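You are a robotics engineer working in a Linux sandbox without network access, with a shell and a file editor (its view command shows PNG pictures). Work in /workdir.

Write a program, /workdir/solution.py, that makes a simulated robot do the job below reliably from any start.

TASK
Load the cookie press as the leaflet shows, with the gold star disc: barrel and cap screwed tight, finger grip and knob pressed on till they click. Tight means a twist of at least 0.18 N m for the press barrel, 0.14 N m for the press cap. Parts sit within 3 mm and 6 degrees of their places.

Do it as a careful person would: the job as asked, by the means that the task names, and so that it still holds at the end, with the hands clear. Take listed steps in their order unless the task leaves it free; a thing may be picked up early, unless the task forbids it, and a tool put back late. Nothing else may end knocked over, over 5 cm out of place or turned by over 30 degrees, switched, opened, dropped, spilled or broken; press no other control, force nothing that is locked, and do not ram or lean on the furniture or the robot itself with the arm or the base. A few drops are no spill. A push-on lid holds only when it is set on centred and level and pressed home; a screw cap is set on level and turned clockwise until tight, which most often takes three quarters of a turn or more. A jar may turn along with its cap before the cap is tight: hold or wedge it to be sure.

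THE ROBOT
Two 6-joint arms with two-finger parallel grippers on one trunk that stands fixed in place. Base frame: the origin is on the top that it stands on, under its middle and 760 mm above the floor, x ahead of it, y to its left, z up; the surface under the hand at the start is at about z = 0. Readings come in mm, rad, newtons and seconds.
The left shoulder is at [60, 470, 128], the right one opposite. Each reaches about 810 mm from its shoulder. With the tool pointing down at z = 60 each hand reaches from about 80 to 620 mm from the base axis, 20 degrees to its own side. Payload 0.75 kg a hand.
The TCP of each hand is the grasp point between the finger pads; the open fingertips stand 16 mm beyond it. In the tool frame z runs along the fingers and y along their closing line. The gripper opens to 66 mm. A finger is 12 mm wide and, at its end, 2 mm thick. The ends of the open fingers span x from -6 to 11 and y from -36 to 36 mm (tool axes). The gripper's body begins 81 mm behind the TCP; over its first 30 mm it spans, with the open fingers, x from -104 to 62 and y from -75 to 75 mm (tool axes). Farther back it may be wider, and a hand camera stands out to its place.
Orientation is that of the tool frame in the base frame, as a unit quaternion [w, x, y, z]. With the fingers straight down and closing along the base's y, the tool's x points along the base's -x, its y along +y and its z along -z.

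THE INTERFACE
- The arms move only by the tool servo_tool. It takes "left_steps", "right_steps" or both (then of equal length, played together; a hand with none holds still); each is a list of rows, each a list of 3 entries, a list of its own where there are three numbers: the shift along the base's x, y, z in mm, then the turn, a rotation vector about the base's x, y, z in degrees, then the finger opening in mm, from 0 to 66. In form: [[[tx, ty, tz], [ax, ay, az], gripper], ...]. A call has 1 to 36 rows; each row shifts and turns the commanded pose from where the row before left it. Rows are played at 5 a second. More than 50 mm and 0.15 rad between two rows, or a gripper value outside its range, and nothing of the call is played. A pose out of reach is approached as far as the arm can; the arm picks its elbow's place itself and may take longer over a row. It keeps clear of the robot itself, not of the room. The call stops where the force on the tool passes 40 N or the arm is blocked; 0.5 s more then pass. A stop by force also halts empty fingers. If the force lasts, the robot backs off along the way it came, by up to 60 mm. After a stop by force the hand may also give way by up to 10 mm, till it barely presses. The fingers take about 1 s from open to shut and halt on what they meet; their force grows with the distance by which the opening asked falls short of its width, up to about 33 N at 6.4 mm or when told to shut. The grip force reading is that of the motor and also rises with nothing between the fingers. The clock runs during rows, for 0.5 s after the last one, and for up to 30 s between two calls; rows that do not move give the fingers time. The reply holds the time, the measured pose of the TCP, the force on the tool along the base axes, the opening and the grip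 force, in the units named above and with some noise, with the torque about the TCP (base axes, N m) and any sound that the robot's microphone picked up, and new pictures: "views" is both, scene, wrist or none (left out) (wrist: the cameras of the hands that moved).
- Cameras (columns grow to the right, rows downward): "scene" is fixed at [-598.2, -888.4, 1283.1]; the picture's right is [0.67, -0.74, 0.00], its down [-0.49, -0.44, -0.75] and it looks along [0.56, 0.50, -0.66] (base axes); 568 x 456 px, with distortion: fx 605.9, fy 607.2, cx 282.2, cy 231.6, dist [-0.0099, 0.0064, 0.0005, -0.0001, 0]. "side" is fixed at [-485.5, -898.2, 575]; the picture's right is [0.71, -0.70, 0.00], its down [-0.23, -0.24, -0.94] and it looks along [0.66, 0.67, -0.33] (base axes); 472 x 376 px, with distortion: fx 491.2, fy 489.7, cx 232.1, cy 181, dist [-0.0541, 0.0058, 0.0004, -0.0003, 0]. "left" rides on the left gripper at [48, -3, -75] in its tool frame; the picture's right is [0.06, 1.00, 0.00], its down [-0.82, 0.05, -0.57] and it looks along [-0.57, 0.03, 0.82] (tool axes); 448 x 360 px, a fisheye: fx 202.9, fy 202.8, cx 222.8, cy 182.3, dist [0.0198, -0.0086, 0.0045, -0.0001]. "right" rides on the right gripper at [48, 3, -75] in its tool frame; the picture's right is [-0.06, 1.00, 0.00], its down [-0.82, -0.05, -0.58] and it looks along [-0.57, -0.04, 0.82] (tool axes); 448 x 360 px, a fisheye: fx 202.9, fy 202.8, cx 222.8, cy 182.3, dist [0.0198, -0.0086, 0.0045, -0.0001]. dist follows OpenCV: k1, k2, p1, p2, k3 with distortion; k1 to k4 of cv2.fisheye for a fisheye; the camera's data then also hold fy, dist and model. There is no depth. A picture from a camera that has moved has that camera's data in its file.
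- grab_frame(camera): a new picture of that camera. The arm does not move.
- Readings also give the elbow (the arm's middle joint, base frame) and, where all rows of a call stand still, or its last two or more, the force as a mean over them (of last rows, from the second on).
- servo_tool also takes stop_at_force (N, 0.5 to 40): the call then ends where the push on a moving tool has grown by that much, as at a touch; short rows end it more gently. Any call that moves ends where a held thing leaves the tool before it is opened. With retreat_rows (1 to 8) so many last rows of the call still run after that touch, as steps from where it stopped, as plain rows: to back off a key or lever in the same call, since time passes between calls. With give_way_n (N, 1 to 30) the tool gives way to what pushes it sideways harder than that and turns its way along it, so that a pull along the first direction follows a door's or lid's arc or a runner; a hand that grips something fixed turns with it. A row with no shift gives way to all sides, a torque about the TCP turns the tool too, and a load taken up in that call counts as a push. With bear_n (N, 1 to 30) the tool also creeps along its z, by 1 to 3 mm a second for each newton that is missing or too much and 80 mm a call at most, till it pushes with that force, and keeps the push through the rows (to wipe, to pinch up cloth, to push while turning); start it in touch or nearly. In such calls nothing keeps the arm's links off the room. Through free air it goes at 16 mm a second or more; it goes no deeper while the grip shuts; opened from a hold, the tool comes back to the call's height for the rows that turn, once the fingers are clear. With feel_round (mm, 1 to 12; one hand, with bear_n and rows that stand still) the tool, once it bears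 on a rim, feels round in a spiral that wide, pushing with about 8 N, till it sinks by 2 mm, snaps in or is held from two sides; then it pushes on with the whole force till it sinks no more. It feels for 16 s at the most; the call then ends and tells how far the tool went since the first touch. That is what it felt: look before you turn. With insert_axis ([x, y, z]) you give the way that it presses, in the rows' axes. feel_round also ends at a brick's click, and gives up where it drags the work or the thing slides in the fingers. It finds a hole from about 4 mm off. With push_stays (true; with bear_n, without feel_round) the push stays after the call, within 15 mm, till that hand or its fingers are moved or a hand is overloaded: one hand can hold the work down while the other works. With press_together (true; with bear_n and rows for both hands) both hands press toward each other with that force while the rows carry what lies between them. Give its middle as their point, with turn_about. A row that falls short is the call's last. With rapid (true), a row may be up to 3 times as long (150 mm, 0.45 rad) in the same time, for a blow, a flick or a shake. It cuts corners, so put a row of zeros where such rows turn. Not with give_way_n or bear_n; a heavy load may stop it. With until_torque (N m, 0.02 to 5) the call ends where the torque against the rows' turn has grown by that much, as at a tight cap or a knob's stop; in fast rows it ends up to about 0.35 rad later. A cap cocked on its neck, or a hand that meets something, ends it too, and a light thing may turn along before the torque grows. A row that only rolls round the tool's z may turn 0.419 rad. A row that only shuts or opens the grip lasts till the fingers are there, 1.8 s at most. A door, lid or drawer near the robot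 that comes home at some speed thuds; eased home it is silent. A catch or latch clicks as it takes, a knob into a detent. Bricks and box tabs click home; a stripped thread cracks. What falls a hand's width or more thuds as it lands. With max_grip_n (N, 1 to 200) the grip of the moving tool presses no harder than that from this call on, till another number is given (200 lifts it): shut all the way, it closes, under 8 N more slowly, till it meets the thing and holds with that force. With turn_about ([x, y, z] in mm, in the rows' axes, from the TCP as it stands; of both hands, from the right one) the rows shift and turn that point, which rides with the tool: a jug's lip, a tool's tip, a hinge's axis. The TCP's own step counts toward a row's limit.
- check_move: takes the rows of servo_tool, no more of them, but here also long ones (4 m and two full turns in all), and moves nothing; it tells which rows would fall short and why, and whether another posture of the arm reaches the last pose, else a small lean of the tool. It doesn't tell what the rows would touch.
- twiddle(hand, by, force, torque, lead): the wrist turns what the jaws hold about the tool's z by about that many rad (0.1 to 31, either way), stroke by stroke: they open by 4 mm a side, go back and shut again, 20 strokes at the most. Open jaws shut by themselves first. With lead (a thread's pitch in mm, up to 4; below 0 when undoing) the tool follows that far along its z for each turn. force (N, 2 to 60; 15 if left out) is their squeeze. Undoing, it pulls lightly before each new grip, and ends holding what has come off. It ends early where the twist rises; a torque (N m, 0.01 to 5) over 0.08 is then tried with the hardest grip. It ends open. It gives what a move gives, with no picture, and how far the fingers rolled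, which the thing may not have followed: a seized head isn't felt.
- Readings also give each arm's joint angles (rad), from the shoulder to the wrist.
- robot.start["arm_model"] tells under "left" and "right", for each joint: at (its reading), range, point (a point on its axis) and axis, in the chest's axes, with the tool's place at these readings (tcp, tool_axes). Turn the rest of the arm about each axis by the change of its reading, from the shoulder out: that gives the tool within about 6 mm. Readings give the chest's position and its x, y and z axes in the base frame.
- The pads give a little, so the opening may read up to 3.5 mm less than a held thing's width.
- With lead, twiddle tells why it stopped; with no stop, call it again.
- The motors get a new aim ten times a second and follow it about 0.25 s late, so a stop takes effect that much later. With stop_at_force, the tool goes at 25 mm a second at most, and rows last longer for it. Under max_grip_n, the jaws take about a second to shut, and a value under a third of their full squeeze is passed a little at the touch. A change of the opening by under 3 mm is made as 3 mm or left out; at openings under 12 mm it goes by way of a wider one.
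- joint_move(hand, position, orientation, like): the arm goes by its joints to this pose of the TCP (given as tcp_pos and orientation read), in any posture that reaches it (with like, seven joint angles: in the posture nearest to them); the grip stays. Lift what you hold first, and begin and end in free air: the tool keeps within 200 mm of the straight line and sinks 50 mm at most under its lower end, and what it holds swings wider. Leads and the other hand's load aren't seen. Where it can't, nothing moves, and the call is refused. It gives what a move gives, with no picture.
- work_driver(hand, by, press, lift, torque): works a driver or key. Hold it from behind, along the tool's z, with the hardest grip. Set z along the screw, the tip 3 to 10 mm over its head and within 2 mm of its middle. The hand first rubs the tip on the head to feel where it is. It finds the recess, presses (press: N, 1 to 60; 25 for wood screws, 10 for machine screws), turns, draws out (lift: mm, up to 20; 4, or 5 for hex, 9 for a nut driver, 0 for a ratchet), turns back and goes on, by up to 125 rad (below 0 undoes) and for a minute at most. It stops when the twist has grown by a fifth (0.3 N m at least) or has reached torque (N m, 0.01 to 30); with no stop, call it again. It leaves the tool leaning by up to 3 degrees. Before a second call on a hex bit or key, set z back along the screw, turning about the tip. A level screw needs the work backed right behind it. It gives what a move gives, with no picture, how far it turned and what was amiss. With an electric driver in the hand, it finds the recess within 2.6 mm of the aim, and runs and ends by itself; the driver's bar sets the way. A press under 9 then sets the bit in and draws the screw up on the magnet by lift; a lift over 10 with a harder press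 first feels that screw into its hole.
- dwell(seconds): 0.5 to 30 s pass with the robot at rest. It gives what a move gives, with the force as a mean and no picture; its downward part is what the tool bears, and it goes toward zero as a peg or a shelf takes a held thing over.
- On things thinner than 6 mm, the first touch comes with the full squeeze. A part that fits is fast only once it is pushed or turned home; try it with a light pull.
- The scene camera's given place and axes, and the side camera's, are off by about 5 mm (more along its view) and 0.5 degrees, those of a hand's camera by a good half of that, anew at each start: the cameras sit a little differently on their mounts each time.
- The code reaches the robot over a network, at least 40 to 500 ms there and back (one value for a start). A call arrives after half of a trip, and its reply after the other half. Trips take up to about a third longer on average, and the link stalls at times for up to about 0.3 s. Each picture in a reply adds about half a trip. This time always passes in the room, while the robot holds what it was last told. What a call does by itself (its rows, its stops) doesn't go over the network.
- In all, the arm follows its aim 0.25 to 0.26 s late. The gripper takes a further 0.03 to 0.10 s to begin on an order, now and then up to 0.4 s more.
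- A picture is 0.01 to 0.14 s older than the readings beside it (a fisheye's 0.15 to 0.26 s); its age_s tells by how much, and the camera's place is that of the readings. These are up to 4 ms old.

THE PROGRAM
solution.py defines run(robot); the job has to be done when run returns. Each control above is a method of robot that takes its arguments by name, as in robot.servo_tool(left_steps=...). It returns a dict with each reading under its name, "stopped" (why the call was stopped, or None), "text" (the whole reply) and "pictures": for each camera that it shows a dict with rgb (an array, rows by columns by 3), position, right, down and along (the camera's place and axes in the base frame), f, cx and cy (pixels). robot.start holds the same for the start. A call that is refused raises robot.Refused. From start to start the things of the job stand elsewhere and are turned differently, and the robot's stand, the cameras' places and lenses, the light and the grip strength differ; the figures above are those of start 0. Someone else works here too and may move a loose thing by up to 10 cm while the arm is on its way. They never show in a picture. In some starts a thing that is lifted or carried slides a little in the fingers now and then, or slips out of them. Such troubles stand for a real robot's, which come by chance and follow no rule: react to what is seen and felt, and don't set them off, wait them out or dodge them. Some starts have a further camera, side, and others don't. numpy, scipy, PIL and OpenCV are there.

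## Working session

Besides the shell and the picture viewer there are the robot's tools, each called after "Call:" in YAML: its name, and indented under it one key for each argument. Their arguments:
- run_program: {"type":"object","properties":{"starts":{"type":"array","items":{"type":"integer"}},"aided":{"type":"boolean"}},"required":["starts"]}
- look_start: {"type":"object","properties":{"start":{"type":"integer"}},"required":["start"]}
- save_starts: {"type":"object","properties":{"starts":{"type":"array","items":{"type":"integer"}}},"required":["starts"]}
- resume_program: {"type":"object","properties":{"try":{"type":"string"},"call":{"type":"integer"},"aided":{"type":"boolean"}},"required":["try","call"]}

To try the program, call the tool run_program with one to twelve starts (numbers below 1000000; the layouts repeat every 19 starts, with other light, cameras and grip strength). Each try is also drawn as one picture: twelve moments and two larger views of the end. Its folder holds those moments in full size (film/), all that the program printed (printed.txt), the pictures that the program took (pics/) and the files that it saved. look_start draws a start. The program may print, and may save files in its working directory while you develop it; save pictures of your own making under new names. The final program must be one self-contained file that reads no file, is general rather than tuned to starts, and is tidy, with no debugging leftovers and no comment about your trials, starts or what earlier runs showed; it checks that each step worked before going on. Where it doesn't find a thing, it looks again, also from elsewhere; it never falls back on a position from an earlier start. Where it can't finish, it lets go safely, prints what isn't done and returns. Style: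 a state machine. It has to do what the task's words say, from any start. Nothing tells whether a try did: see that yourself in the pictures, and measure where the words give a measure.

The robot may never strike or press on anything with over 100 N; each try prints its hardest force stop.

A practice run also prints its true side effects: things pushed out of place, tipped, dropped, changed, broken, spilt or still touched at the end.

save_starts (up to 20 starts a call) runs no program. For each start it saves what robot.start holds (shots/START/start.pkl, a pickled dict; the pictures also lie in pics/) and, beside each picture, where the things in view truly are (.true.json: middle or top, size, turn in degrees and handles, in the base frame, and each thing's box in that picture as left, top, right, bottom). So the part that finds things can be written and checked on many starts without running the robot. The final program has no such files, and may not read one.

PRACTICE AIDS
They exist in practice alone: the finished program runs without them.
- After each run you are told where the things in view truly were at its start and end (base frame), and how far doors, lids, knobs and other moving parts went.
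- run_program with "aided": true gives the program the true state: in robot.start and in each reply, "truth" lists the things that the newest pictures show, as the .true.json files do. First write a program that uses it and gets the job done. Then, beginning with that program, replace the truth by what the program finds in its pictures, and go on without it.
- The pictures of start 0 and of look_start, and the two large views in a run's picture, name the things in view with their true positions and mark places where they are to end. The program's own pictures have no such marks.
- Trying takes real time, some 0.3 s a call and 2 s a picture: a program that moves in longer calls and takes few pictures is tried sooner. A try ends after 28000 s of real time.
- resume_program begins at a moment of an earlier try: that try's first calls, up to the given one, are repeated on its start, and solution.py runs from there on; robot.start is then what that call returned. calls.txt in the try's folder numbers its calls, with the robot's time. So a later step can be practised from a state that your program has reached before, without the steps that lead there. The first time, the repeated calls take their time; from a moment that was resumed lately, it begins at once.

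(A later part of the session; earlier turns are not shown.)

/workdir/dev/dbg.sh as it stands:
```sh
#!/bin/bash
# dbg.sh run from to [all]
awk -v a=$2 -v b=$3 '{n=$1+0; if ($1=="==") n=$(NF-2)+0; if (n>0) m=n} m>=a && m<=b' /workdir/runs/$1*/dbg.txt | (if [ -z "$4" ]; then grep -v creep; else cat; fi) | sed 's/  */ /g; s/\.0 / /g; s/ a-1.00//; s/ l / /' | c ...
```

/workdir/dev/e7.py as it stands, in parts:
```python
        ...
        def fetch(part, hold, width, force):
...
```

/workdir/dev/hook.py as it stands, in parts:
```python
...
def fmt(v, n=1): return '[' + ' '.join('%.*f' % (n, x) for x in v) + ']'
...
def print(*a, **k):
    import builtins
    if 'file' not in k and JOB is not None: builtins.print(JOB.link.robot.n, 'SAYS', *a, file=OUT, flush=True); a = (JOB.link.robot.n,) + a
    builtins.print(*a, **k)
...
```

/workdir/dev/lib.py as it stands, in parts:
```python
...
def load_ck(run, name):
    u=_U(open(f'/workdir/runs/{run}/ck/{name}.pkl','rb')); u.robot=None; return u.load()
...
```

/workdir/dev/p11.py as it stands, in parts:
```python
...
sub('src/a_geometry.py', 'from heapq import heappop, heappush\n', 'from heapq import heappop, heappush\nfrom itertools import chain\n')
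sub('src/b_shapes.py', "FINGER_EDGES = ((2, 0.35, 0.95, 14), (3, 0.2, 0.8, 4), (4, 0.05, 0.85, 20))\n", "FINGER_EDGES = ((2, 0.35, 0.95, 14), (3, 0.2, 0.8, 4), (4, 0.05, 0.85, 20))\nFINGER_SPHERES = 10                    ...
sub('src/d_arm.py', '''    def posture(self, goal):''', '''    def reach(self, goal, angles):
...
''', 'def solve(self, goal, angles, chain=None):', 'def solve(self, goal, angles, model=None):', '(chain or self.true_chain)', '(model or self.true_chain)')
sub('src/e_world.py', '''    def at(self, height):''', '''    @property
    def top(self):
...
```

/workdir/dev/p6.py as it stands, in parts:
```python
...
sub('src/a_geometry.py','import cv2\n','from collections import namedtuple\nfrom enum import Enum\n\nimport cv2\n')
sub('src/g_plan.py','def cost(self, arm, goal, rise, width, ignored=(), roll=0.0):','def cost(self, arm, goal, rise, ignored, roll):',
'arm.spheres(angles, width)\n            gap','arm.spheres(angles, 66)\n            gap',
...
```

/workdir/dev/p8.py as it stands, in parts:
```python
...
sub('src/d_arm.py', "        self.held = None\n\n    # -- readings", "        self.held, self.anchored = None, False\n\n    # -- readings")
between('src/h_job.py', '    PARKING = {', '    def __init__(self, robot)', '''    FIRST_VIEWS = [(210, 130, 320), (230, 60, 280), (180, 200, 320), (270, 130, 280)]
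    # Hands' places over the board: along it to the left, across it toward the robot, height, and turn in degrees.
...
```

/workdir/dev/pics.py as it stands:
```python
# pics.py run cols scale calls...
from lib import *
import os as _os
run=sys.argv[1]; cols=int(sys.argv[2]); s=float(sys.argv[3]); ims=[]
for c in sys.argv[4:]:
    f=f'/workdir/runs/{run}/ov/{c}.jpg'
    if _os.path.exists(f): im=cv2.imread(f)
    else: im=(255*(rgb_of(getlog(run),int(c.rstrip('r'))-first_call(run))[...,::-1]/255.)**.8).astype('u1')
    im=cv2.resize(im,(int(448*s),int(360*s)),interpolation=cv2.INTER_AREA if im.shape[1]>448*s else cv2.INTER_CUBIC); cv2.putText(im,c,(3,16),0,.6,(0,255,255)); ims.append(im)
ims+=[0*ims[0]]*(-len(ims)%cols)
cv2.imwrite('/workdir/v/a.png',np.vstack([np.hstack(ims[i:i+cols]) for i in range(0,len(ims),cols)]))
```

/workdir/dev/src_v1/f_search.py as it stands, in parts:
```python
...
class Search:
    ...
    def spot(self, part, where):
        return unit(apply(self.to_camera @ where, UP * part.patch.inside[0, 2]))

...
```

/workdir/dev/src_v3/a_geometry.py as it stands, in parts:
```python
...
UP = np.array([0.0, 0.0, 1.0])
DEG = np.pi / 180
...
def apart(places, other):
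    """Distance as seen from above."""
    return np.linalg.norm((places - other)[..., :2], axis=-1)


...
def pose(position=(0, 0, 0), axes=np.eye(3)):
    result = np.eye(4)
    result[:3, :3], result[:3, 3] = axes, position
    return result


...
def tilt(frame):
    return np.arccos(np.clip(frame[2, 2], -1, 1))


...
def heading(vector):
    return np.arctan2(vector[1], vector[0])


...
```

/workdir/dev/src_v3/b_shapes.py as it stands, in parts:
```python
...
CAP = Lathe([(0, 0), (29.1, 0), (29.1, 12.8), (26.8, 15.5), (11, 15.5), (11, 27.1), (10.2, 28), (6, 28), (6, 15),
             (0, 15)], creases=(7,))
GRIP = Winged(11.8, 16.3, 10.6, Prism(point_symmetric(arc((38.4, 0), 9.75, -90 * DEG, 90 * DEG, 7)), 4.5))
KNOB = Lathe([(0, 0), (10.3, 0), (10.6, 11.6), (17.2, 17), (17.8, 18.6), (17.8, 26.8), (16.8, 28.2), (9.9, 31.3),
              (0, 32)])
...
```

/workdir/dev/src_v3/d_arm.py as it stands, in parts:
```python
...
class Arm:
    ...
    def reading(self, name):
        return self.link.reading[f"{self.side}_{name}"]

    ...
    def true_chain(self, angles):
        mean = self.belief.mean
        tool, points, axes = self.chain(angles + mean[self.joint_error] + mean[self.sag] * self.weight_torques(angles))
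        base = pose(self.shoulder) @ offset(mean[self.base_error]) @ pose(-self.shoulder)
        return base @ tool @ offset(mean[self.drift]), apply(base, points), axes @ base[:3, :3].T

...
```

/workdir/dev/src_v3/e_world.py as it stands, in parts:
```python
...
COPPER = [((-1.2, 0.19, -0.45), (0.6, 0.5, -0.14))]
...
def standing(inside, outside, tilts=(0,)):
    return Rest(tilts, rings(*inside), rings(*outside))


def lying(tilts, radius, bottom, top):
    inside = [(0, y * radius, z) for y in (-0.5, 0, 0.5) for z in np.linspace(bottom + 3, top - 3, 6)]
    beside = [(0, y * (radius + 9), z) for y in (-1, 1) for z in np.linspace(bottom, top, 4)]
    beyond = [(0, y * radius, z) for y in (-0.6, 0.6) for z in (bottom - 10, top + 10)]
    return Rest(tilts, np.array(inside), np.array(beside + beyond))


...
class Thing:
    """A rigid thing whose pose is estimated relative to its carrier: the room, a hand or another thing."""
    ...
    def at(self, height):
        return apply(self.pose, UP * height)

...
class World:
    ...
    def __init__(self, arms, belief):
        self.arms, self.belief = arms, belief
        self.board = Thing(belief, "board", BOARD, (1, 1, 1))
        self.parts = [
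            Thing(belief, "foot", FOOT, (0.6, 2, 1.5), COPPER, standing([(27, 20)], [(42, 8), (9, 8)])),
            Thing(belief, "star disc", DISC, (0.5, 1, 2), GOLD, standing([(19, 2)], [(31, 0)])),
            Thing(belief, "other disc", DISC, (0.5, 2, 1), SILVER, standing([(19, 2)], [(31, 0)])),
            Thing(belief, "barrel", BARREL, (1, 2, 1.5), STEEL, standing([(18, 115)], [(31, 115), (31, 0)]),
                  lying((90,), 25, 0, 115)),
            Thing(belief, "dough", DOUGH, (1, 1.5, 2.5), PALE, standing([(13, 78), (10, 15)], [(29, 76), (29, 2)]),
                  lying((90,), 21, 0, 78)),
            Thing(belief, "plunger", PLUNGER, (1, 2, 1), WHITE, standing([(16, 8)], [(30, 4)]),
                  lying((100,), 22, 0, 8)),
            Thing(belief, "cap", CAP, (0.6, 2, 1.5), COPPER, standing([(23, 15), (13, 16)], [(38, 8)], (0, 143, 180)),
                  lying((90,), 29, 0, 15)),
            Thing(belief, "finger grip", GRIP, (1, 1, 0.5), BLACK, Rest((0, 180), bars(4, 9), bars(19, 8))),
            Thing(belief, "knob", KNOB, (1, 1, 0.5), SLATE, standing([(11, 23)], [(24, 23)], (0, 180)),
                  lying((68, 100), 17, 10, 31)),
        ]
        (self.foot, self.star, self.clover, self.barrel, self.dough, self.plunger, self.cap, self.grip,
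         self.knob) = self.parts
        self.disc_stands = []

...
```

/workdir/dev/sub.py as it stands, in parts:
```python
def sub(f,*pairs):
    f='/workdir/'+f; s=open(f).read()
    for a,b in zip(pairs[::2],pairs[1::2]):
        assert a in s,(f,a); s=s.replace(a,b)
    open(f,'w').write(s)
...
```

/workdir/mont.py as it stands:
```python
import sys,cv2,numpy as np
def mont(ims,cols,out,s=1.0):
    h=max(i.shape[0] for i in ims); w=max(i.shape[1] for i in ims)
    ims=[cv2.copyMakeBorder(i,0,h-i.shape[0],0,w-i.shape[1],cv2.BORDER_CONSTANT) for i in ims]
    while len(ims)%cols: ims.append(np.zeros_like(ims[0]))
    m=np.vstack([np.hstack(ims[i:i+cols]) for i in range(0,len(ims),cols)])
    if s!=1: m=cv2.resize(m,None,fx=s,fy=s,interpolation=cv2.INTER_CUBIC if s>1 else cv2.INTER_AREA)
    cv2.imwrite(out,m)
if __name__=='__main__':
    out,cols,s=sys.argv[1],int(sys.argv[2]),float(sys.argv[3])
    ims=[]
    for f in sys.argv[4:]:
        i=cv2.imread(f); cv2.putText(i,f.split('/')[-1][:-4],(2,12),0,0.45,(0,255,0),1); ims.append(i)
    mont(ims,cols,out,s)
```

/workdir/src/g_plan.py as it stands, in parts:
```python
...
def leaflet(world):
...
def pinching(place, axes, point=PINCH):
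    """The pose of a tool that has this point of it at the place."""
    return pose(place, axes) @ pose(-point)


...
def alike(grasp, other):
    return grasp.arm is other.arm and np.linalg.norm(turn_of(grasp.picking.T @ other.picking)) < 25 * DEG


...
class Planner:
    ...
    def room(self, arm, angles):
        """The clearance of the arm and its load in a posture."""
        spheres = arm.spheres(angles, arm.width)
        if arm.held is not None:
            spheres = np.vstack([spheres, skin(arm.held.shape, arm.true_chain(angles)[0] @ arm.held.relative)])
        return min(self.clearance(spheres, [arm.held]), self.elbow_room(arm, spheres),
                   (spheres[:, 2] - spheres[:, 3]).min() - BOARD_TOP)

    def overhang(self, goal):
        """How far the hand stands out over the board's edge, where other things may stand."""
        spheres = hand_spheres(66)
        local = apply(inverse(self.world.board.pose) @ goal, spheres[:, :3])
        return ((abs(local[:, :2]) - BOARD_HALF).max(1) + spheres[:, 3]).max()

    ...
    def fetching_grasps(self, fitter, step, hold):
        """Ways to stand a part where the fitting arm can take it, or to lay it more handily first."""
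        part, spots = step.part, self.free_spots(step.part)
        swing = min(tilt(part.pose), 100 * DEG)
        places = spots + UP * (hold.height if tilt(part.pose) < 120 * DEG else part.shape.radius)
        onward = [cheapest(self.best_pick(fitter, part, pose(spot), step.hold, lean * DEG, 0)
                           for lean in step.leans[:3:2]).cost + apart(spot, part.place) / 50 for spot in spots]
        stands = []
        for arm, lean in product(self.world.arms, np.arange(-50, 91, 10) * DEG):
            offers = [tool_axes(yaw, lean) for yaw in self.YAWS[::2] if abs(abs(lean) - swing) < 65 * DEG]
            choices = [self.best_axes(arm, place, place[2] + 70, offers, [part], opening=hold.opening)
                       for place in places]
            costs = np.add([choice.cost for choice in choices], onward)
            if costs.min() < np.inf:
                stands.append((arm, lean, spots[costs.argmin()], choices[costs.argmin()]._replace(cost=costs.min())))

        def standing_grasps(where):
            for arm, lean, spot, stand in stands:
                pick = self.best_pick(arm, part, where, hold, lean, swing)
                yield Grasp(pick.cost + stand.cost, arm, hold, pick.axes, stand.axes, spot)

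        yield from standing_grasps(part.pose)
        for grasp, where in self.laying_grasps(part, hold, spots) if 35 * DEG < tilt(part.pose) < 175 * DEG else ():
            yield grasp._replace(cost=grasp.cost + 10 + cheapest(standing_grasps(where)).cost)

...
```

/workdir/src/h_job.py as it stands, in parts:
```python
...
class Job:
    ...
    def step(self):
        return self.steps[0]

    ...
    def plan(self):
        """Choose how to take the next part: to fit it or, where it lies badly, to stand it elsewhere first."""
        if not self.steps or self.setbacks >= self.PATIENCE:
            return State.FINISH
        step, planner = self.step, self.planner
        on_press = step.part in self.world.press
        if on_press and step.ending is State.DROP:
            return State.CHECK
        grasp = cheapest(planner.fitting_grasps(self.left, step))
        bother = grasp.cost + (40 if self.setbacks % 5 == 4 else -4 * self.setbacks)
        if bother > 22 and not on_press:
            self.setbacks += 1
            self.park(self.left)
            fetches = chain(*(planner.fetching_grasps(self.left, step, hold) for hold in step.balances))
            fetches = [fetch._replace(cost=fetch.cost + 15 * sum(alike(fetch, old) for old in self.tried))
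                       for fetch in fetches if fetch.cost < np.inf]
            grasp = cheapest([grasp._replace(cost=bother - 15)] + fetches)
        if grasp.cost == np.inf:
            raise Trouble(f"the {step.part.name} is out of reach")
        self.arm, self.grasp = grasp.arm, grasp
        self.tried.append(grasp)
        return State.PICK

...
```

```bash
cd /workdir; dev/dbg.sh 027_start132 508 620 | grep -v "^[0-9]* look $" | sed 's/barrel \[[^]]*\] t[0-9.]*//' | cut -c1-135
```

```text
508 look cap [284.9 354.9 40.0] t180 a0.90 
== PLAN cap t 886 call 511 cpu 194
== PICK cap t 896 call 512 cpu 203
514 look cap [285 354.7 40.0] t180 a0.83 
515 glide [284 348 63] [-0.1 -0.3 -0.4] yaw 84 lean 50 F [0.1 -1.4 2.9] Tz 0.07 w 65.9 
516 look cap [285 354.8 40.0] t180 a0.87 
521 look cap [285 354.8 40.0] t180 a0.89 
522 grip 0 200 force 32.9 F [0.3 -0.6 2.4] Tz 0.02 w 56.6 
523 look cap [284.5 354.9 40.0] t179.6 a0.94  rel [-3.8 0.3 5.4 43.9 -0.7]
524 SAYS Setback: the left arm stopped in row 5 (left hand): the held thing left the tool; the commanded pose is now the measured one.
== RECOVER cap t 923 call 524 cpu 205
525 grip 0 force 24.8 F [-0.8 1.5 -0.2] Tz -0.05 w 0 
526 grip 66 force 0.1 F [-1 1.7 0.0] Tz -0.05 w 65.9 
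527 glide [282 350 197] [1.8 -1.3 3.0] yaw 84 lean 50 F [-0.3 -1 -3.3] Tz -0.04 w 65.9 
528 grip 66 force 0.1 F [0.4 0.3 -2.5] Tz -0.07 w 65.9 
== SURVEY cap t 930 call 528 cpu 205
536 look cap [286.6 352.4 40.0] t180 a0.96 
== PLAN cap t 956 call 539 cpu 218
== PICK cap t 966 call 540 cpu 226
542 look cap [286.7 353.1 40.0] t180 a0.56 
543 glide [286 342 61] [-0.3 0.7 -0.8] yaw -96 lean 40 F [0.4 -0.4 2.3] Tz 0.01 w 65.9 
544 look cap [286.7 352.8 40.0] t180 a0.74 
549 look cap [286.8 352.7 40.0] t180 a0.86 
550 grip 0 200 force 32.8 F [1.1 -0.3 2.5] Tz 0.01 w 56.3 
551 look cap [286.1 352.7 40.0] t179.9 a0.85  rel [8.9 0 4.2 -37 0.0]
552 SAYS Setback: the left arm stopped in row 5 (left hand): the held thing left the tool; the commanded pose is now the measured one.
== RECOVER cap t 990 call 552 cpu 227
553 grip 0 force 24.2 F [0.1 0.4 -0.1] Tz 0.00 w 0 
554 grip 66 force 0 F [-0.5 0.4 -0.3] Tz -0.02 w 65.9 
555 glide [283 347 198] [1.2 -2.7 2.0] yaw -96 lean 40 F [0.3 -0.9 -3.2] Tz -0.04 w 65.9 
556 grip 66 force 0 F [0.9 -0.4 -2.3] Tz -0.07 w 65.9 
== SURVEY cap t 997 call 556 cpu 227
564 look cap [280.9 354.2 40.0] t180 a0.94 
== PLAN cap t 1028 call 567 cpu 242
== PICK cap t 1039 call 568 cpu 252
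570 look cap [280.8 354.1 40.0] t180 a0.84 
571 glide [280 347 63] [-0.5 -0.5 0.2] yaw 84 lean 50 F [-0.2 -0.4 0.9] Tz 0.01 w 65.9 
572 look cap [280.9 354.2 40.0] t180 a0.88 
576 look cap [280.9 354.2 40.0] t180 a0.90 
577 grip 0 200 force 32.7 F [0.6 -0.9 3.6] Tz -0.01 w 56 
578 look cap [279.6 354.5 40.1] t179.5 a0.90  rel [-3.6 0.2 5.8 43.7 -0.6]
579 glide [279 350 70] [0.4 -2 0.9] yaw 84 lean 50 F [-0.8 -0.3 -3.8] Tz -0.06 w 56 
580 look cap [279.3 356.4 69.2] t179.3 a0.98  rel [-3.6 0.2 5.7 43.6 -0.5]
== STAND cap t 1065 call 580 cpu 254
582 look cap [306.7 337.8 101.2] t116.4 a0.92  rel [-3.6 0.2 5.7 43.5 -0.5]
584 look cap [326.5 323.9 130.6] t79.8 a0.83  rel [-3.6 0.2 5.7 43.4 -0.4]
586 look cap [300.3 308.2 100.2] t81.1 a0.86  rel [-3.7 0.2 5.6 43.4 -0.4]
588 look cap [275.8 292.5 70.1] t81 a0.88  rel [-3.6 0.1 5.6 43.4 -0.4]
599 grip 66 force 0.1 F [-0.1 -0.9 2.2] Tz 0.15 w 65.9 
== RECOVER cap t 1097 call 599 cpu 259
600 grip 66 force 0.1 F [-0.3 -1.6 2.0] Tz 0.10 w 65.9 
601 glide [272 294 199] [0.9 -2.4 1.0] yaw -143 lean 50 F [-0.4 -0.2 -2.5] Tz -0.13 w 65.9 
602 grip 66 force 0 F [0.4 -0.9 -2.5] Tz -0.06 w 65.9 
== SURVEY cap t 1103 call 602 cpu 259
610 look cap [318.5 307.9 40.5] t143 a1.00 
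== PLAN cap t 1130 call 613 cpu 271
== PICK cap t 1139 call 614 cpu 283
615 SAYS Setback: the left arm stopped in row 16 (left hand): the force on the tool passed its limit at 64 N (the readings are from aft
== RECOVER cap t 1155 call 615 cpu 283
616 grip 66 force 0.1 F [-3.9 1.1 -0.7] Tz 0.12 w 65.9 
617 glide [297 301 199] [0.9 -2.2 1.3] yaw 44 lean 33 F [0.5 0.1 -3.5] Tz 0.09 w 65.9 
618 grip 66 force 0 F [0.5 0.2 -3.2] Tz 0.05 w 65.9 
== FINISH cap t 1159 call 618 cpu 283
619 SAYS Not done: the cap isn't fitted.
619 SAYS Not done: the finger grip isn't fitted.
619 SAYS Not done: the knob isn't fitted.
```

```bash
cd /workdir; dev/dbg.sh 027_start132 288 508 | grep -v "^[0-9]* look $" | sed 's/barrel \[[^]]*\] t[0-9.]*//' | awk '/^== (PLAN|RECOVER)/{print prev} /grip 0 200/{print g; print} /SAYS/{print} /look/{prev=$0} /glide/{g=$0}' | cut -c1-110; cd dev; OMP_NUM_THREADS=1 python3 pics.py 027_start132 3 1.0 610 612 613 2>&1 | tail -2; ls ../runs/027_start132/ov | sort -n | tail -4
```

```text
290 glide [162 2 65] [0.2 0.9 0.2] yaw -60 lean 0 F [-0.1 -0.2 1.5] Tz -0.05 w 65.9 
297 grip 0 200 force 32.9 F [0.9 -0.1 2.1] Tz -0.09 w 20.8 
301 SAYS Setback: the left arm stopped in row 10 (left hand): the held thing left the tool; the commanded pose
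300 look cap [158.7 8.2 36.2] t0.6 a0.88  a0.95 rel [1.5 0 32.4 0.6 -0.3]
313 look cap [152.3 11.2 40.0] t180 a0.94 
322 r glide [161 10 63] [-0.4 -1.3 -1.4] yaw 168 lean 60 F [0.8 0.4 1.3] Tz 0.11 w 65.9 
332 r grip 0 200 force 33.4 F [-2.2 -3.3 3.5] Tz -0.06 w 56.6 
334 SAYS Setback: the right arm stopped in row 5 (right hand): the held thing left the tool; the commanded pos
333 look cap [151.6 10.9 40.0] t179.8 a0.73  rel [-4.5 -0.2 7.2 49.6 -0.1]
348 look cap [132.1 -10.6 40.0] t180 a0.82 
357 r glide [142 -10 60] [0 -0.5 -0.1] yaw -0 lean 40 F [2.3 1.6 2.0] Tz 0.09 w 65.9 
365 r grip 0 200 force 33 F [-0.6 -1.5 3.6] Tz -0.08 w 56 
378 look cap [267 0.6 72.4] t79.5 a1.00  rel [9.4 -0.1 3.2 -36.6 0.3]
405 look cap [319.6 0.1 40.0] t180 a0.96 
415 glide [311 -5 58] [0 1 1.8] yaw -156 lean 40 F [-0.4 -1.3 1.7] Tz 0.05 w 65.9 
421 grip 0 200 force 32.7 F [-0.7 3.4 2.0] Tz 0.00 w 56.6 
444 look cap [288.3 289.3 70.6] t80.1 a0.97  rel [8.2 0 4.8 -36.7 0.1]
466 look cap [281.9 340.7 40.0] t180 a0.94 
472 glide [283 329 60] [-0.2 1.5 -0.1] yaw -84 lean 40 F [0.2 -0.9 1.6] Tz 0.00 w 65.9 
479 grip 0 200 force 32.6 F [0.7 0.4 0.8] Tz -0.04 w 56.6 
485 look cap [288 290.6 70.9] t82 a0.90  rel [9.6 0 5.2 -36.8 -0.0]
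                                   ~~~~~~~~~^^^^^^^^^^^^
KeyError: 'pictures'
606.jpg
608.jpg
610.jpg
613.jpg
```

```bash
cd /workdir; python3 - <<'E'
import cv2,glob,numpy as np
ims=[cv2.resize(cv2.imread('runs/027_start132/ov/%d.jpg'%n),None,fx=.5,fy=.5,interpolation=cv2.INTER_AREA) for n in (588,613)]
f=sorted(glob.glob('runs/027_start132/film/*'))
print([x.split('/')[-1] for x in f][-5:])
cv2.imwrite('v/a.png',np.hstack(ims))
E
```

```text
['07_548s.png', '08_737s.png', '09_865s.png', '10_1018s.png', '11_1163s.png']
```

View /workdir/v/a.png

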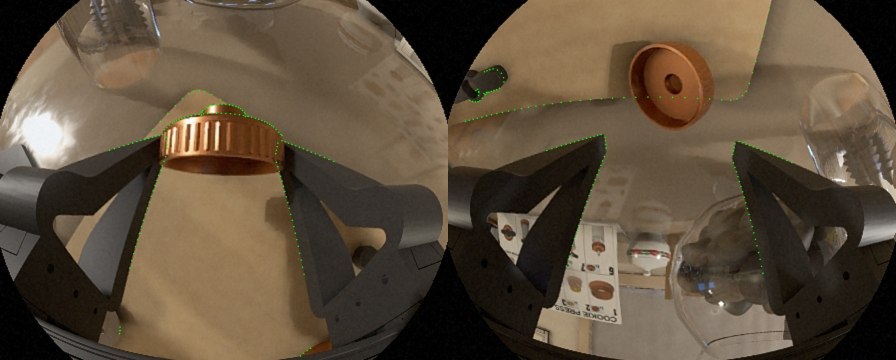

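```bash
cd /workdir/dev; cat > t42.py <<'E'
from lib import *
J,st,T=load_ck(sys.argv[1],sys.argv[2]); J.steps=leaflet(J.world)[7-len(J.steps):]
P=J.planner; step=J.step; part=step.part
def sl(a): return '%.0f/%.0f'%(heading(-a[:,0])/DEG,np.arcsin(-a[2,0])/DEG) 
G=[g for h in step.balances for g in P.fetching_grasps(J.left,step,h) if g.cost<np.inf]
print('setbacks',J.setbacks,'part',fmt(part.place,0),'tilt %.0f'%(tilt(part.pose)/DEG))
for g in sorted(G,key=lambda g:g.cost)[:int(sys.argv[3])]:
    print('%.0f'%g.cost,'+%d'%(15*sum(alike(g,o) for o in J.tried)),g.arm.side,sl(g.picking),sl(g.placing),fmt(g.spot[:2],0),'over %.0f %.0f'%(P.overhang(pinching(part.at(g.hold.height),g.picking)),P.overhang(pinching(g.spot+UP*25,g.placing))))
E
OMP_NUM_THREADS=1 python3 t42.py 027_start132 613_PLAN 7; python3 - <<'E'
from lib import *
J,st,T=load_ck('027_start132','615_RECOVER'); g=J.grasp; a=J.left
print(g.cost,heading(-g.picking[:,0])/DEG,np.arcsin(-g.picking[2,0])/DEG,'stopped at',a.pose[:3,3],'overhang',J.planner.overhang(a.pose),'room',J.planner.room(a,a.angles), a.reading('ft_force'),'wrist',a.true_chain(a.angles)[1][4])
E
grep -h -A3 "vase\"\|water bottle\"" ../shots/18/pics/*scene*.true.json 2>/dev/null | tr -d ' \n' | cut -c1-200
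```

```text
setbacks 11 part [318 308 41] tilt 143
21 +30 left -105/-30 -33/-30 [227 279] over 40 19
21 +30 left -105/-30 -141/-30 [227 279] over 40 -3
21 +30 left -105/-30 147/-30 [227 279] over 40 20
24 +30 left -105/-30 39/-30 [227 279] over 40 21
24 +30 left -105/-30 3/-30 [227 279] over 40 38
27 +30 left -105/-30 -177/-30 [227 279] over 40 18
29 +30 left -105/-30 -33/-30 [269 241] over 40 59
49.40366661975509 75.47068369699458 -40.00000000000001 stopped at [298.3  298.39 155.22] overhang 64.98609114974835 room 91.97901521415453 [-4.5, 0.5, -1.8] wrist [346.9  396.77 322.2 ]
{"time_s":0.0,"things":[{"name":"cookiepressfoot","centre":[198.0,115.0,26.0],"size":[68.0,68.0,27.0],"yaw":-87.0,"tilt":0,"foot_top_z":[12.0,39.0],"box":[196,246,226,274]},{"name":"stardisc","centre"
```

```bash
cd /workdir; cat dev/e14.py; python3 - <<'E'
import sys; sys.path.insert(0,'/workdir/dev')
from sub import *
sub('src/g_plan.py','''        swing = min(tilt(part.pose), 100 * DEG)
''','''        swing = min(tilt(part.pose), 100 * DEG)
        if part.shape is CAP and tilt(part.pose) > 175 * DEG:     # from its rim it would fall back on its top
            swing = (180 - CAP_PROPPED) * DEG
''')
sub('src/e_world.py','''            Thing(belief, "cap", CAP, (0.6, 2, 1.5), COPPER, standing([(23, 15), (13, 16)], [(38, 8)], (0, 143, 180)),
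                  lying((90,), 29, 0, 15)),''','''            Thing(belief, "cap", CAP, (0.6, 2, 1.5), COPPER,
                  standing([(23, 15), (13, 16)], [(38, 8)], (0, CAP_PROPPED, 180)), lying((90,), 29, 0, 15)),''')
sub('src/b_shapes.py','''             (0, 15)], creases=(7,))
''','''             (0, 15)], creases=(7,))
CAP_PROPPED = 143                                 # the cap's tilt in degrees when it lies on its neck and its edge
''')
sub('src/h_job.py','''            fetches = [fetch._replace(cost=fetch.cost + 15 * sum(alike(fetch, old) for old in self.tried))
''','''            failed = [old for old, place in self.tried if apart(place, step.part.place) < 20]
            fetches = [fetch._replace(cost=fetch.cost + 15 * sum(alike(fetch, old) for old in failed))
''','self.tried.append(grasp)','self.tried.append((grasp, step.part.place))')
E
ls runs/027_start132/ck | sort -n | grep PLAN | tr '\n' ' '; cd dev; for i in 0 1; do DROP=cap OMP_NUM_THREADS=1 timeout 500 python3 sim.py $((20+i)) 46 2 > /tmp/s$i.txt & done; wait; cat /tmp/s0.txt /tmp/s1.txt | cut -c1-230
```

```text
def run(robot):
    R=np.random.default_rng(int(abs(sum(robot.start['left_tcp_pos']))*10))
    faults={'knob':[R.uniform(0,60) for _ in range(3)], 'dough':[R.uniform(0,40)]} if RESUME is None else {}
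    old=Job.carry
    def carry(s):
        f=faults.get(_key(s.step.part))
        if f:
            arm=s.arm; s.rise(arm,arm.pose[2,3]+f.pop()+6); s.setbacks=0; s.tried=[]
            print('INJECT',s.step.part.name); arm.grip(66); s.rise(arm,arm.pose[2,3]+60); arm.grip(0); s.watch_load()
        return old(s)
    Job.carry=carry
    dev_run(Job, robot, RESUME)
16_PLAN.pkl 48_PLAN.pkl 168_PLAN.pkl 229_PLAN.pkl 286_PLAN.pkl 316_PLAN.pkl 352_PLAN.pkl 409_PLAN.pkl 468_PLAN.pkl 511_PLAN.pkl 539_PLAN.pkl 567_PLAN.pkl 613_PLAN.pkl 20 37s DROP [153 -49] t143 out-34 fetch? left 24 right 28 STAND-left t143>143@[258 192] c24 fetch? left 8 right inf t43>0@[268 254] c8 cap:0/r22 
22 248s DROP [155 -43] t180 out-68 fetch? left 3 right 1 STAND-right t180>180@[170 -96] c1 fetch? left 0 right 0 t180>180@[170 -96] c0 STAND-left t180>180@[170 -96] c4 t180>180@[268 -67] c8 t180>180@[268 -67] c0 LEFT 1
24 34s DROP [109 -34] t143 out-9 fetch? left 33 right 30 STAND-right t143>143@[270 -95] c30 fetch? left 32 right 12 t43>0@[168 -97] c12 cap:0/r16 
21 20s DROP [130 -105] t90 out-9 fetch? left 24 right 9 STAND-right t0>0@[200 -94] c9 cap:0/r19 
23 69s DROP [136 -29] t90 out-40 fetch? left 22 right 25 STAND-left t90>90@[289 285] c22 fetch? left 5 right inf t0>0@[289 285] c5 cap:0/r20 
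25 51s DROP [217 -19] t143 out-92 fetch? left 22 right 25 STAND-left t143>143@[235 257] c22 fetch? left 7 right inf t43>0@[293 283] c7 cap:0/r20 
27 47s DROP [149 20] t90 out-53 fetch? left 20 right 21 STAND-left t90>90@[187 275] c20 fetch? left 5 right inf t0>0@[242 306] c5 cap:0/r23 
33 56s DROP [92 -32] t90 out-24 fetch? left 25 right 30 STAND-left t90>90@[212 258] c25 fetch? left 7 right inf t0>0@[272 277] c7 cap:0/r16 
35 237s DROP [204 15] t180 out-73 fetch? left 1 right 1 STAND-right t180>180@[206 -28] c1 fetch? left 0 right 0 t180>180@[206 -28] c0 STAND-left t180>180@[206 -28] c2 t180>180@[206 -28] c4 t180>180@[206 -28] c7 t180>180@[206 -28] 
```

```bash
cd /workdir && wc -l src/*.py && cat build.sh && cat src/g_plan.py
```

```text
  134 src/a_geometry.py
  175 src/b_shapes.py
  100 src/c_picture.py
  271 src/d_arm.py
  312 src/e_world.py
  179 src/f_search.py
  320 src/g_plan.py
  527 src/h_job.py
 2018 total
#!/bin/bash
cd /workdir
if [ -z "$1" ]; then cat src/*.py > solution.py; else cat src/*.py dev/hook.py dev/$1.py > solution.py; if [ -z "$2" ]; then echo "RESUME = None" >> solution.py; else echo "RESUME = '$2'" >> solution.py; fi; fi
python3 -m py_compile solution.py && wc -l solution.py
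# ---------------------------------------------------------------- the leaflet

State = Enum("State", "BEGIN SURVEY PLAN PICK STAND CARRY FIT DROP SCREW PRESS CHECK RECOVER FINISH END")

# Where a part is pinched: the height on it, its width there, and how wide the fingers come up to it.
Hold = namedtuple("Hold", "height width opening", defaults=(66,))

# An opening on the way home: the height lead on the held part has to pass a height on another thing by some depth.
Gate = namedtuple("Gate", "thing height lead depth")

# One picture of the leaflet: the part ends at the height seat on what takes it. It is carried by hold with the fingers
# at one of the leans (degrees, the best first), stood up by one of the balances, and screwed by firm_hold up to torque.
Step = namedtuple("Step", "part onto seat ending hold balances leans gates squeeze torque firm_hold",
                  defaults=(200, None, None))


def leaflet(world):
    foot, barrel, plunger, cap = world.foot, world.barrel, world.plunger, world.cap

    def top_of(thing, depth, lead=0):
        return Gate(thing, thing.shape.height, lead, depth)

    return [
        Step(world.star, foot, 12, State.DROP, Hold(2, 49), [Hold(2, 49)], (0, 10, 20),
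             [top_of(foot, np.inf)], squeeze=20),
        Step(barrel, foot, 14, State.SCREW, Hold(58, 50), [Hold(76, 50), Hold(45, 50)], (0,),
             [top_of(foot, 2.5)], torque=0.18, firm_hold=Hold(34, 50)),
        Step(world.dough, barrel, 0, State.DROP, Hold(60, 38), [Hold(50, 38)], (0, 10),
             [top_of(barrel, np.inf)], squeeze=6),
        Step(plunger, barrel, 78, State.DROP, Hold(70, 9), [Hold(72, 9, 36), Hold(48, 9, 36)], (0, 10, 20, 30, 40),
             [top_of(barrel, 34)]),
        Step(cap, barrel, 103, State.SCREW, Hold(23, 21), [Hold(9, 57)], (0, 10, 20, 30),
             [top_of(plunger, 30, lead=15), top_of(barrel, 2.5)], torque=0.14, firm_hold=Hold(23, 21)),
        Step(world.grip, cap, 16, State.PRESS, Hold(7, 32), [Hold(6, 32, 56)], (0, 10, 20),
             [top_of(plunger, 15), top_of(cap, 3)]),
        Step(world.knob, plunger, 96, State.PRESS, Hold(23, 35), [Hold(22, 35, 60)], (20, 30, 10, 40),
             [top_of(plunger, 3)]),
    ]


# ---------------------------------------------------------------- planning

Stop = namedtuple("Stop", "angles place room")
Choice = namedtuple("Choice", "cost axes")

# How an arm takes a part, with the tool's axes for picking it and for placing it, on a spot or else on the press.
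Grasp = namedtuple("Grasp", "cost arm hold picking placing spot", defaults=(None,))


def pinching(place, axes, point=PINCH):
    """The pose of a tool that has this point of it at the place."""
    return pose(place, axes) @ pose(-point)


def cheapest(choices):
    return min(choices, key=lambda choice: choice.cost, default=Choice(np.inf, None))


def alike(grasp, other):
    return grasp.arm is other.arm and np.linalg.norm(turn_of(grasp.picking.T @ other.picking)) < 25 * DEG


def underside(shape, where):
    """The point under a part's middle, level with its lowest corner."""
    corners = apply(where, shape.corners)
    return np.r_[apply(where, UP * shape.height / 2)[:2], corners[:, 2].min()]


def skin(shape, where):
    """Small spheres that stand for a part."""
    points = rings(*((radius, height) for radius, *ends in shape.hull for height in np.linspace(*ends, 3)))
    points = apply(where, np.vstack([points, points[:12] / 2]))
    return np.c_[points, np.full(len(points), 2.0)]


def gap_between(spheres, others):
    return (np.linalg.norm(spheres[:, None, :3] - others[:, :3], axis=2) - spheres[:, 3:] - others[:, 3]).min()


def shortfall(value, wanted, scale):
    return (max(wanted - value, 0) / scale) ** 2


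class Planner:
    """Chooses grasps, poses and ways that keep a hand clear of the parts and over the board."""
    ROOM = 20.0
    HOVER = 35.0                                     # of the fingers over a part that they are about to take
    SHOULDER_LIFT = np.array([0, -1, 0, 0, 0, 0])    # raises the hand even at the end of its reach
    YAWS = np.arange(0, 360, 12) * DEG
    ROD_PINCH = np.array([2.0, 0.0, 3.0])
    ROD_HOLD = Hold(72, 9)
    ROD_APPROACH = 80.0

    def __init__(self, world):
        self.world = world

    # -- room

    def clearance(self, spheres, ignored=()):
        """The least gap between the spheres and the parts that stand about."""
        gaps = [100.0]
        for part in self.world.known_parts:
            if part not in ignored:
                local = apply(inverse(part.pose), spheres[:, :3])
                radius, bottom, top = part.shape.hull.T[:, :, None]
                across = np.maximum(np.hypot(local[:, 0], local[:, 1]) - radius, 0)
                along = np.maximum(np.maximum(bottom - local[:, 2], local[:, 2] - top), 0)
                gaps.append((np.hypot(across, along) - spheres[:, 3]).min())
        return min(gaps)

    def elbow_room(self, arm, spheres):
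        """The least gap between an arm's spheres and the rest of the robot."""
        others = [other.spheres(other.angles, other.width) for other in self.world.arms if other is not arm]
        return gap_between(spheres, np.vstack(others + [TRUNK])) - 15

    def room(self, arm, angles):
        """The clearance of the arm and its load in a posture."""
        spheres = arm.spheres(angles, arm.width)
        if arm.held is not None:
            spheres = np.vstack([spheres, skin(arm.held.shape, arm.true_chain(angles)[0] @ arm.held.relative)])
        return min(self.clearance(spheres, [arm.held]), self.elbow_room(arm, spheres),
                   (spheres[:, 2] - spheres[:, 3]).min() - BOARD_TOP)

    def overhang(self, goal):
        """How far the hand stands out over the board's edge, where other things may stand."""
        spheres = hand_spheres(66)
        local = apply(inverse(self.world.board.pose) @ goal, spheres[:, :3])
        return ((abs(local[:, :2]) - BOARD_HALF).max(1) + spheres[:, 3]).max()

    # -- poses and grasps

    def cost(self, arm, goal, rise, ignored, opening=66, roll=0.0):
        """How awkward it is to come straight down on the goal from so much higher."""
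        low = arm.posture(goal)
        high = None if low is None else arm.posture(shifted(goal, UP * rise))
        if high is None:
            return np.inf
        gap = np.inf
        for angles in (low, (low + high) / 2, high, high + 0.04 * self.SHOULDER_LIFT):
            spheres = arm.spheres(angles, opening)
            body = spheres[FINGER_SPHERES:]
            gap = min(gap, self.clearance(spheres, ignored), self.elbow_room(arm, spheres),
                      (body[:, 2] - body[:, 3]).min() - BOARD_TOP)
            if gap < 2:
                return np.inf
        return (shortfall(gap, 22, 4) + shortfall(15, self.overhang(goal), 15) + shortfall(low[2], 0.9, 0.2) +
                shortfall(high[2], 0.9, 0.2) + 0.3 * (high[5] - roll) ** 2 + 2 * high[3] ** 2)

    def best_axes(self, arm, place, top, offers, ignored, **manner):
        """The best of the offered axes for a tool that comes down to a place from the height top."""
        return cheapest(Choice(self.cost(arm, pinching(place, axes), top - place[2], ignored, **manner), axes)
                        for axes in offers)

    def best_pick(self, arm, part, where, hold, lean, swing):
        """The best axes for pinching a part so that the fingers have this lean after a swing toward upright."""
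        if 5 * DEG < tilt(where) < 175 * DEG:
            ways = [(heading(where[:3, 2] * side), side) for side in (-1, 1)]
        else:
            along_wings = heading(where[:3, 0]) + np.array([-15, 0, 15, 165, 180, 195]) * DEG
            ways = product(along_wings if part.shape is GRIP else self.YAWS, (-1, 1) if swing > 1 else (0,))
        return self.best_axes(arm, apply(where, UP * hold.height),
                              apply(where, part.shape.corners)[:, 2].max() + self.HOVER,
                              [tool_axes(yaw, lean - swing * side) for yaw, side in ways],
                              self.world.press if part in self.world.press else [part], opening=hold.opening)

    def viewpoint(self, arm, part):
        """A pose of the hand close over a part, clear of it whichever way up it is, or None."""
        offers = [tool_axes(yaw, lean * DEG) for yaw in self.YAWS[::2] for lean in (0, 25, 50)]
        for rise in (45, 95):
            place = np.r_[underside(part.shape, part.pose)[:2], BOARD_TOP + part.shape.height + rise]
            choice = self.best_axes(arm, place, place[2] + 10, offers, [])
            if choice.cost < np.inf:
                return pinching(place, choice.axes)
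        return None

    def fitting_grasps(self, arm, step):
        """Ways to take the part and fit it without letting go."""
        part, first, last = step.part, step.gates[0], step.gates[-1]
        low = last.thing.at(last.height - last.lead + max(step.hold.height - last.depth, 0))
        top = first.thing.at(first.height + step.hold.height + 30)[2]
        for lean in step.leans if tilt(part.pose) < 35 * DEG else ():
            pick = self.best_pick(arm, part, part.pose, step.hold, lean * DEG, tilt(part.pose))
            if pick.cost < np.inf:
                fit = self.best_axes(arm, low, top, [tool_axes(yaw, lean * DEG) for yaw in self.YAWS], self.world.press,
                                     roll=2.7 * (step.ending is State.SCREW and lean == 0))
                cost = pick.cost + fit.cost + ((lean - step.leans[0]) / 15) ** 2
                yield Grasp(cost, arm, step.hold, pick.axes, fit.axes)

    def fetching_grasps(self, fitter, step, hold):
        """Ways to stand a part where the fitting arm can take it, or to lay it more handily first."""
        part, spots = step.part, self.free_spots(step.part)
        swing = min(tilt(part.pose), 100 * DEG)
        if part.shape is CAP and tilt(part.pose) > 175 * DEG:     # from its rim it would fall back on its top
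            swing = (180 - CAP_PROPPED) * DEG
        places = spots + UP * (hold.height if tilt(part.pose) < 120 * DEG else part.shape.radius)
        onward = [cheapest(self.best_pick(fitter, part, pose(spot), step.hold, lean * DEG, 0)
                           for lean in step.leans[:3:2]).cost + apart(spot, part.place) / 50 for spot in spots]
        stands = []
        for arm, lean in product(self.world.arms, np.arange(-50, 91, 10) * DEG):
            offers = [tool_axes(yaw, lean) for yaw in self.YAWS[::2] if abs(abs(lean) - swing) < 65 * DEG]
            choices = [self.best_axes(arm, place, place[2] + 70, offers, [part], opening=hold.opening)
                       for place in places]
            costs = np.add([choice.cost for choice in choices], onward)
            if costs.min() < np.inf:
                stands.append((arm, lean, spots[costs.argmin()], choices[costs.argmin()]._replace(cost=costs.min())))

        def standing_grasps(where):
            for arm, lean, spot, stand in stands:
                pick = self.best_pick(arm, part, where, hold, lean, swing)
                yield Grasp(pick.cost + stand.cost, arm, hold, pick.axes, stand.axes, spot)

        yield from standing_grasps(part.pose)
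        for grasp, where in self.laying_grasps(part, hold, spots) if 35 * DEG < tilt(part.pose) < 175 * DEG else ():
            yield grasp._replace(cost=grasp.cost + 10 + cheapest(standing_grasps(where)).cost)

    def laying_grasps(self, part, hold, spots):
        """Ways to lay a lying part down elsewhere, each with the pose that it then has."""
        under = underside(part.shape, part.pose)
        for arm in self.world.arms:
            pick = cheapest(self.best_pick(arm, part, part.pose, hold, lean * DEG, 0) for lean in range(-30, 46, 15))
            for spot, yaw in product(spots, self.YAWS[::3]) if pick.cost < np.inf else ():
                move = pose(spot, turn(UP * yaw)) @ pose(-under)
                place = apply(move, part.at(hold.height))
                lay = self.best_axes(arm, place, place[2] + 70, [move[:3, :3] @ pick.axes], [part],
                                     opening=hold.opening)
                if lay.cost < np.inf and self.clearance(skin(part.shape, move @ part.pose), [part]) > 10:
                    yield Grasp(pick.cost + lay.cost, arm, hold, pick.axes, lay.axes, spot), move @ part.pose

    def righted(self, grasp, axes, yaws):
        """Axes like these, turned by one of the yaws, that have a nearly upright load truly upright."""
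        part, place = grasp.arm.held, grasp.spot + UP * grasp.hold.height
        load = pose(axes=axes) @ part.relative
        offers = [turn(UP * yaw) @ righting(load) @ axes for yaw in yaws if tilt(load) < 25 * DEG]
        choice = self.best_axes(grasp.arm, place, place[2] + 35, offers, [part], opening=grasp.hold.opening)
        return choice.axes if choice.cost < np.inf else axes

    def free_spots(self, part):
        """A few spots on the board with the most room round them, rather near its middle."""
        grid = np.array([(along, across, BOARD_TOP) for along in range(-180, 181, 20) for across in range(-70, 71, 20)])
        spots = apply(self.world.board.pose, grid)
        needs = np.array([(0, 0, 0, 0), (0, 0, 130, 40)])
        merit = np.array([min(self.clearance(needs + np.r_[spot, 0], [part]), 70) for spot in spots])
        merit -= 0.1 * np.linalg.norm(grid[:, :2], axis=1)
        for stand in self.world.disc_stands:
            merit -= np.maximum(70 - np.linalg.norm(spots - stand, axis=1), 0)
        chosen = []
        for _ in range(5):
            chosen.append(spots[merit.argmax()])
            merit[np.linalg.norm(spots - chosen[-1], axis=1) < 50] = -np.inf
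        return np.array(chosen)

    def before_rod(self, axes, distance):
        """The pose of a tool that has this far to go on the level to take the plunger's rod."""
        back = -unit(axes[:, 2] * [1, 1, 0]) * distance
        return pinching(self.world.plunger.at(self.ROD_HOLD.height) + back, axes, self.ROD_PINCH)

    def bracing_axes(self, arm, other_hand):
        """The tool's axes for reaching the plunger's rod from the side, under the spheres of the other hand."""
        def cost(axes):
            goal = self.before_rod(axes, 0)
            angles = arm.posture(goal)
            if angles is None or arm.posture(self.before_rod(axes, self.ROD_APPROACH)) is None:
                return np.inf
            return (shortfall(gap_between(arm.spheres(angles, 40), other_hand), 27, 4) +
                    shortfall(angles[4], 0.8, 0.15) + shortfall(15, self.overhang(goal), 15))

        return min((tool_axes(yaw * DEG, lean * DEG) for yaw in range(30, 160, 8) for lean in (52, 60, 68)), key=cost)

    # -- ways

    def hazard(self, arm, start, end):
        """The detour that it is worth to avoid the straight way between two stops, for passing close to things."""
        count = int(np.linalg.norm(end.place - start.place) / 12 + abs(end.angles - start.angles).max() / 0.15) + 3
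        total = 0.0
        for angles in arm.line(start.angles, end.angles, np.linspace(0, 1, count)[1:-1]):
            room = self.room(arm, angles)
            if room < min(start.room, end.room, 12) - 3:
                return np.inf
            total += shortfall(room, self.ROOM, 0.6)
        return total

    def stops(self, arm, goal):
        """The start, the goal, and free places above and around both."""
        start, ends = arm.pose, [arm.angles, arm.posture(goal)]
        if ends[1] is None:
            raise Trouble(f"the {arm.side} hand can't reach its goal")
        poses = [shifted(end, UP * rise) for end in (start, goal) for rise in range(25, 260, 25)]
        poses += [shifted(end, by) for end, other in ((start, goal), (goal, start))
                  for by in rings((85, 0), (85, other[2, 3] - end[2, 3]), (60, 60))]
        farthest = max(self.overhang(start), self.overhang(goal), 15) + 1
        postures = ends + [arm.posture(p) for p in poses if self.overhang(p) < farthest]
        postures += [end + lift * self.SHOULDER_LIFT for end in ends for lift in (0.1, 0.2, 0.3, 0.4)]
        stops = [Stop(angles, arm.true_chain(angles)[0][:3, 3], self.room(arm, angles))
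                 for angles in postures if angles is not None]
        return stops[:2] + [stop for stop in stops[2:] if stop.room > self.ROOM]

    def route(self, arm, goal, longest_leg):
        """Postures along the best free way to the goal. A leg's hazard is worked out once it looks promising."""
        stops = self.stops(arm, goal)
        places = np.array([stop.place for stop in stops])
        lengths = np.linalg.norm(places[:, None] - places, axis=2)
        queue, reached = [(lengths[0, 1], True, [0])], set()
        while queue and queue[0][0] < np.inf:
            cost, weighed, way = heappop(queue)
            last = way[-1]
            if last in reached:
                continue
            if not weighed:
                heappush(queue, (cost + self.hazard(arm, stops[way[-2]], stops[last]), True, way))
            elif last == 1:
                legs = [(stops[a].angles, stops[b].angles, np.linspace(0, 1, int(lengths[a, b] / longest_leg) + 2)[1:])
                        for a, b in zip(way, way[1:])]
                return [angles for leg in legs for angles in arm.line(*leg)]
            else:
                reached.add(last)
                for stop, detour in enumerate(lengths[last] + lengths[1] - lengths[last, 1] + 30):
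                    heappush(queue, (cost + detour, False, way + [stop]))
        raise Trouble(f"the {arm.side} hand finds no free way")
```

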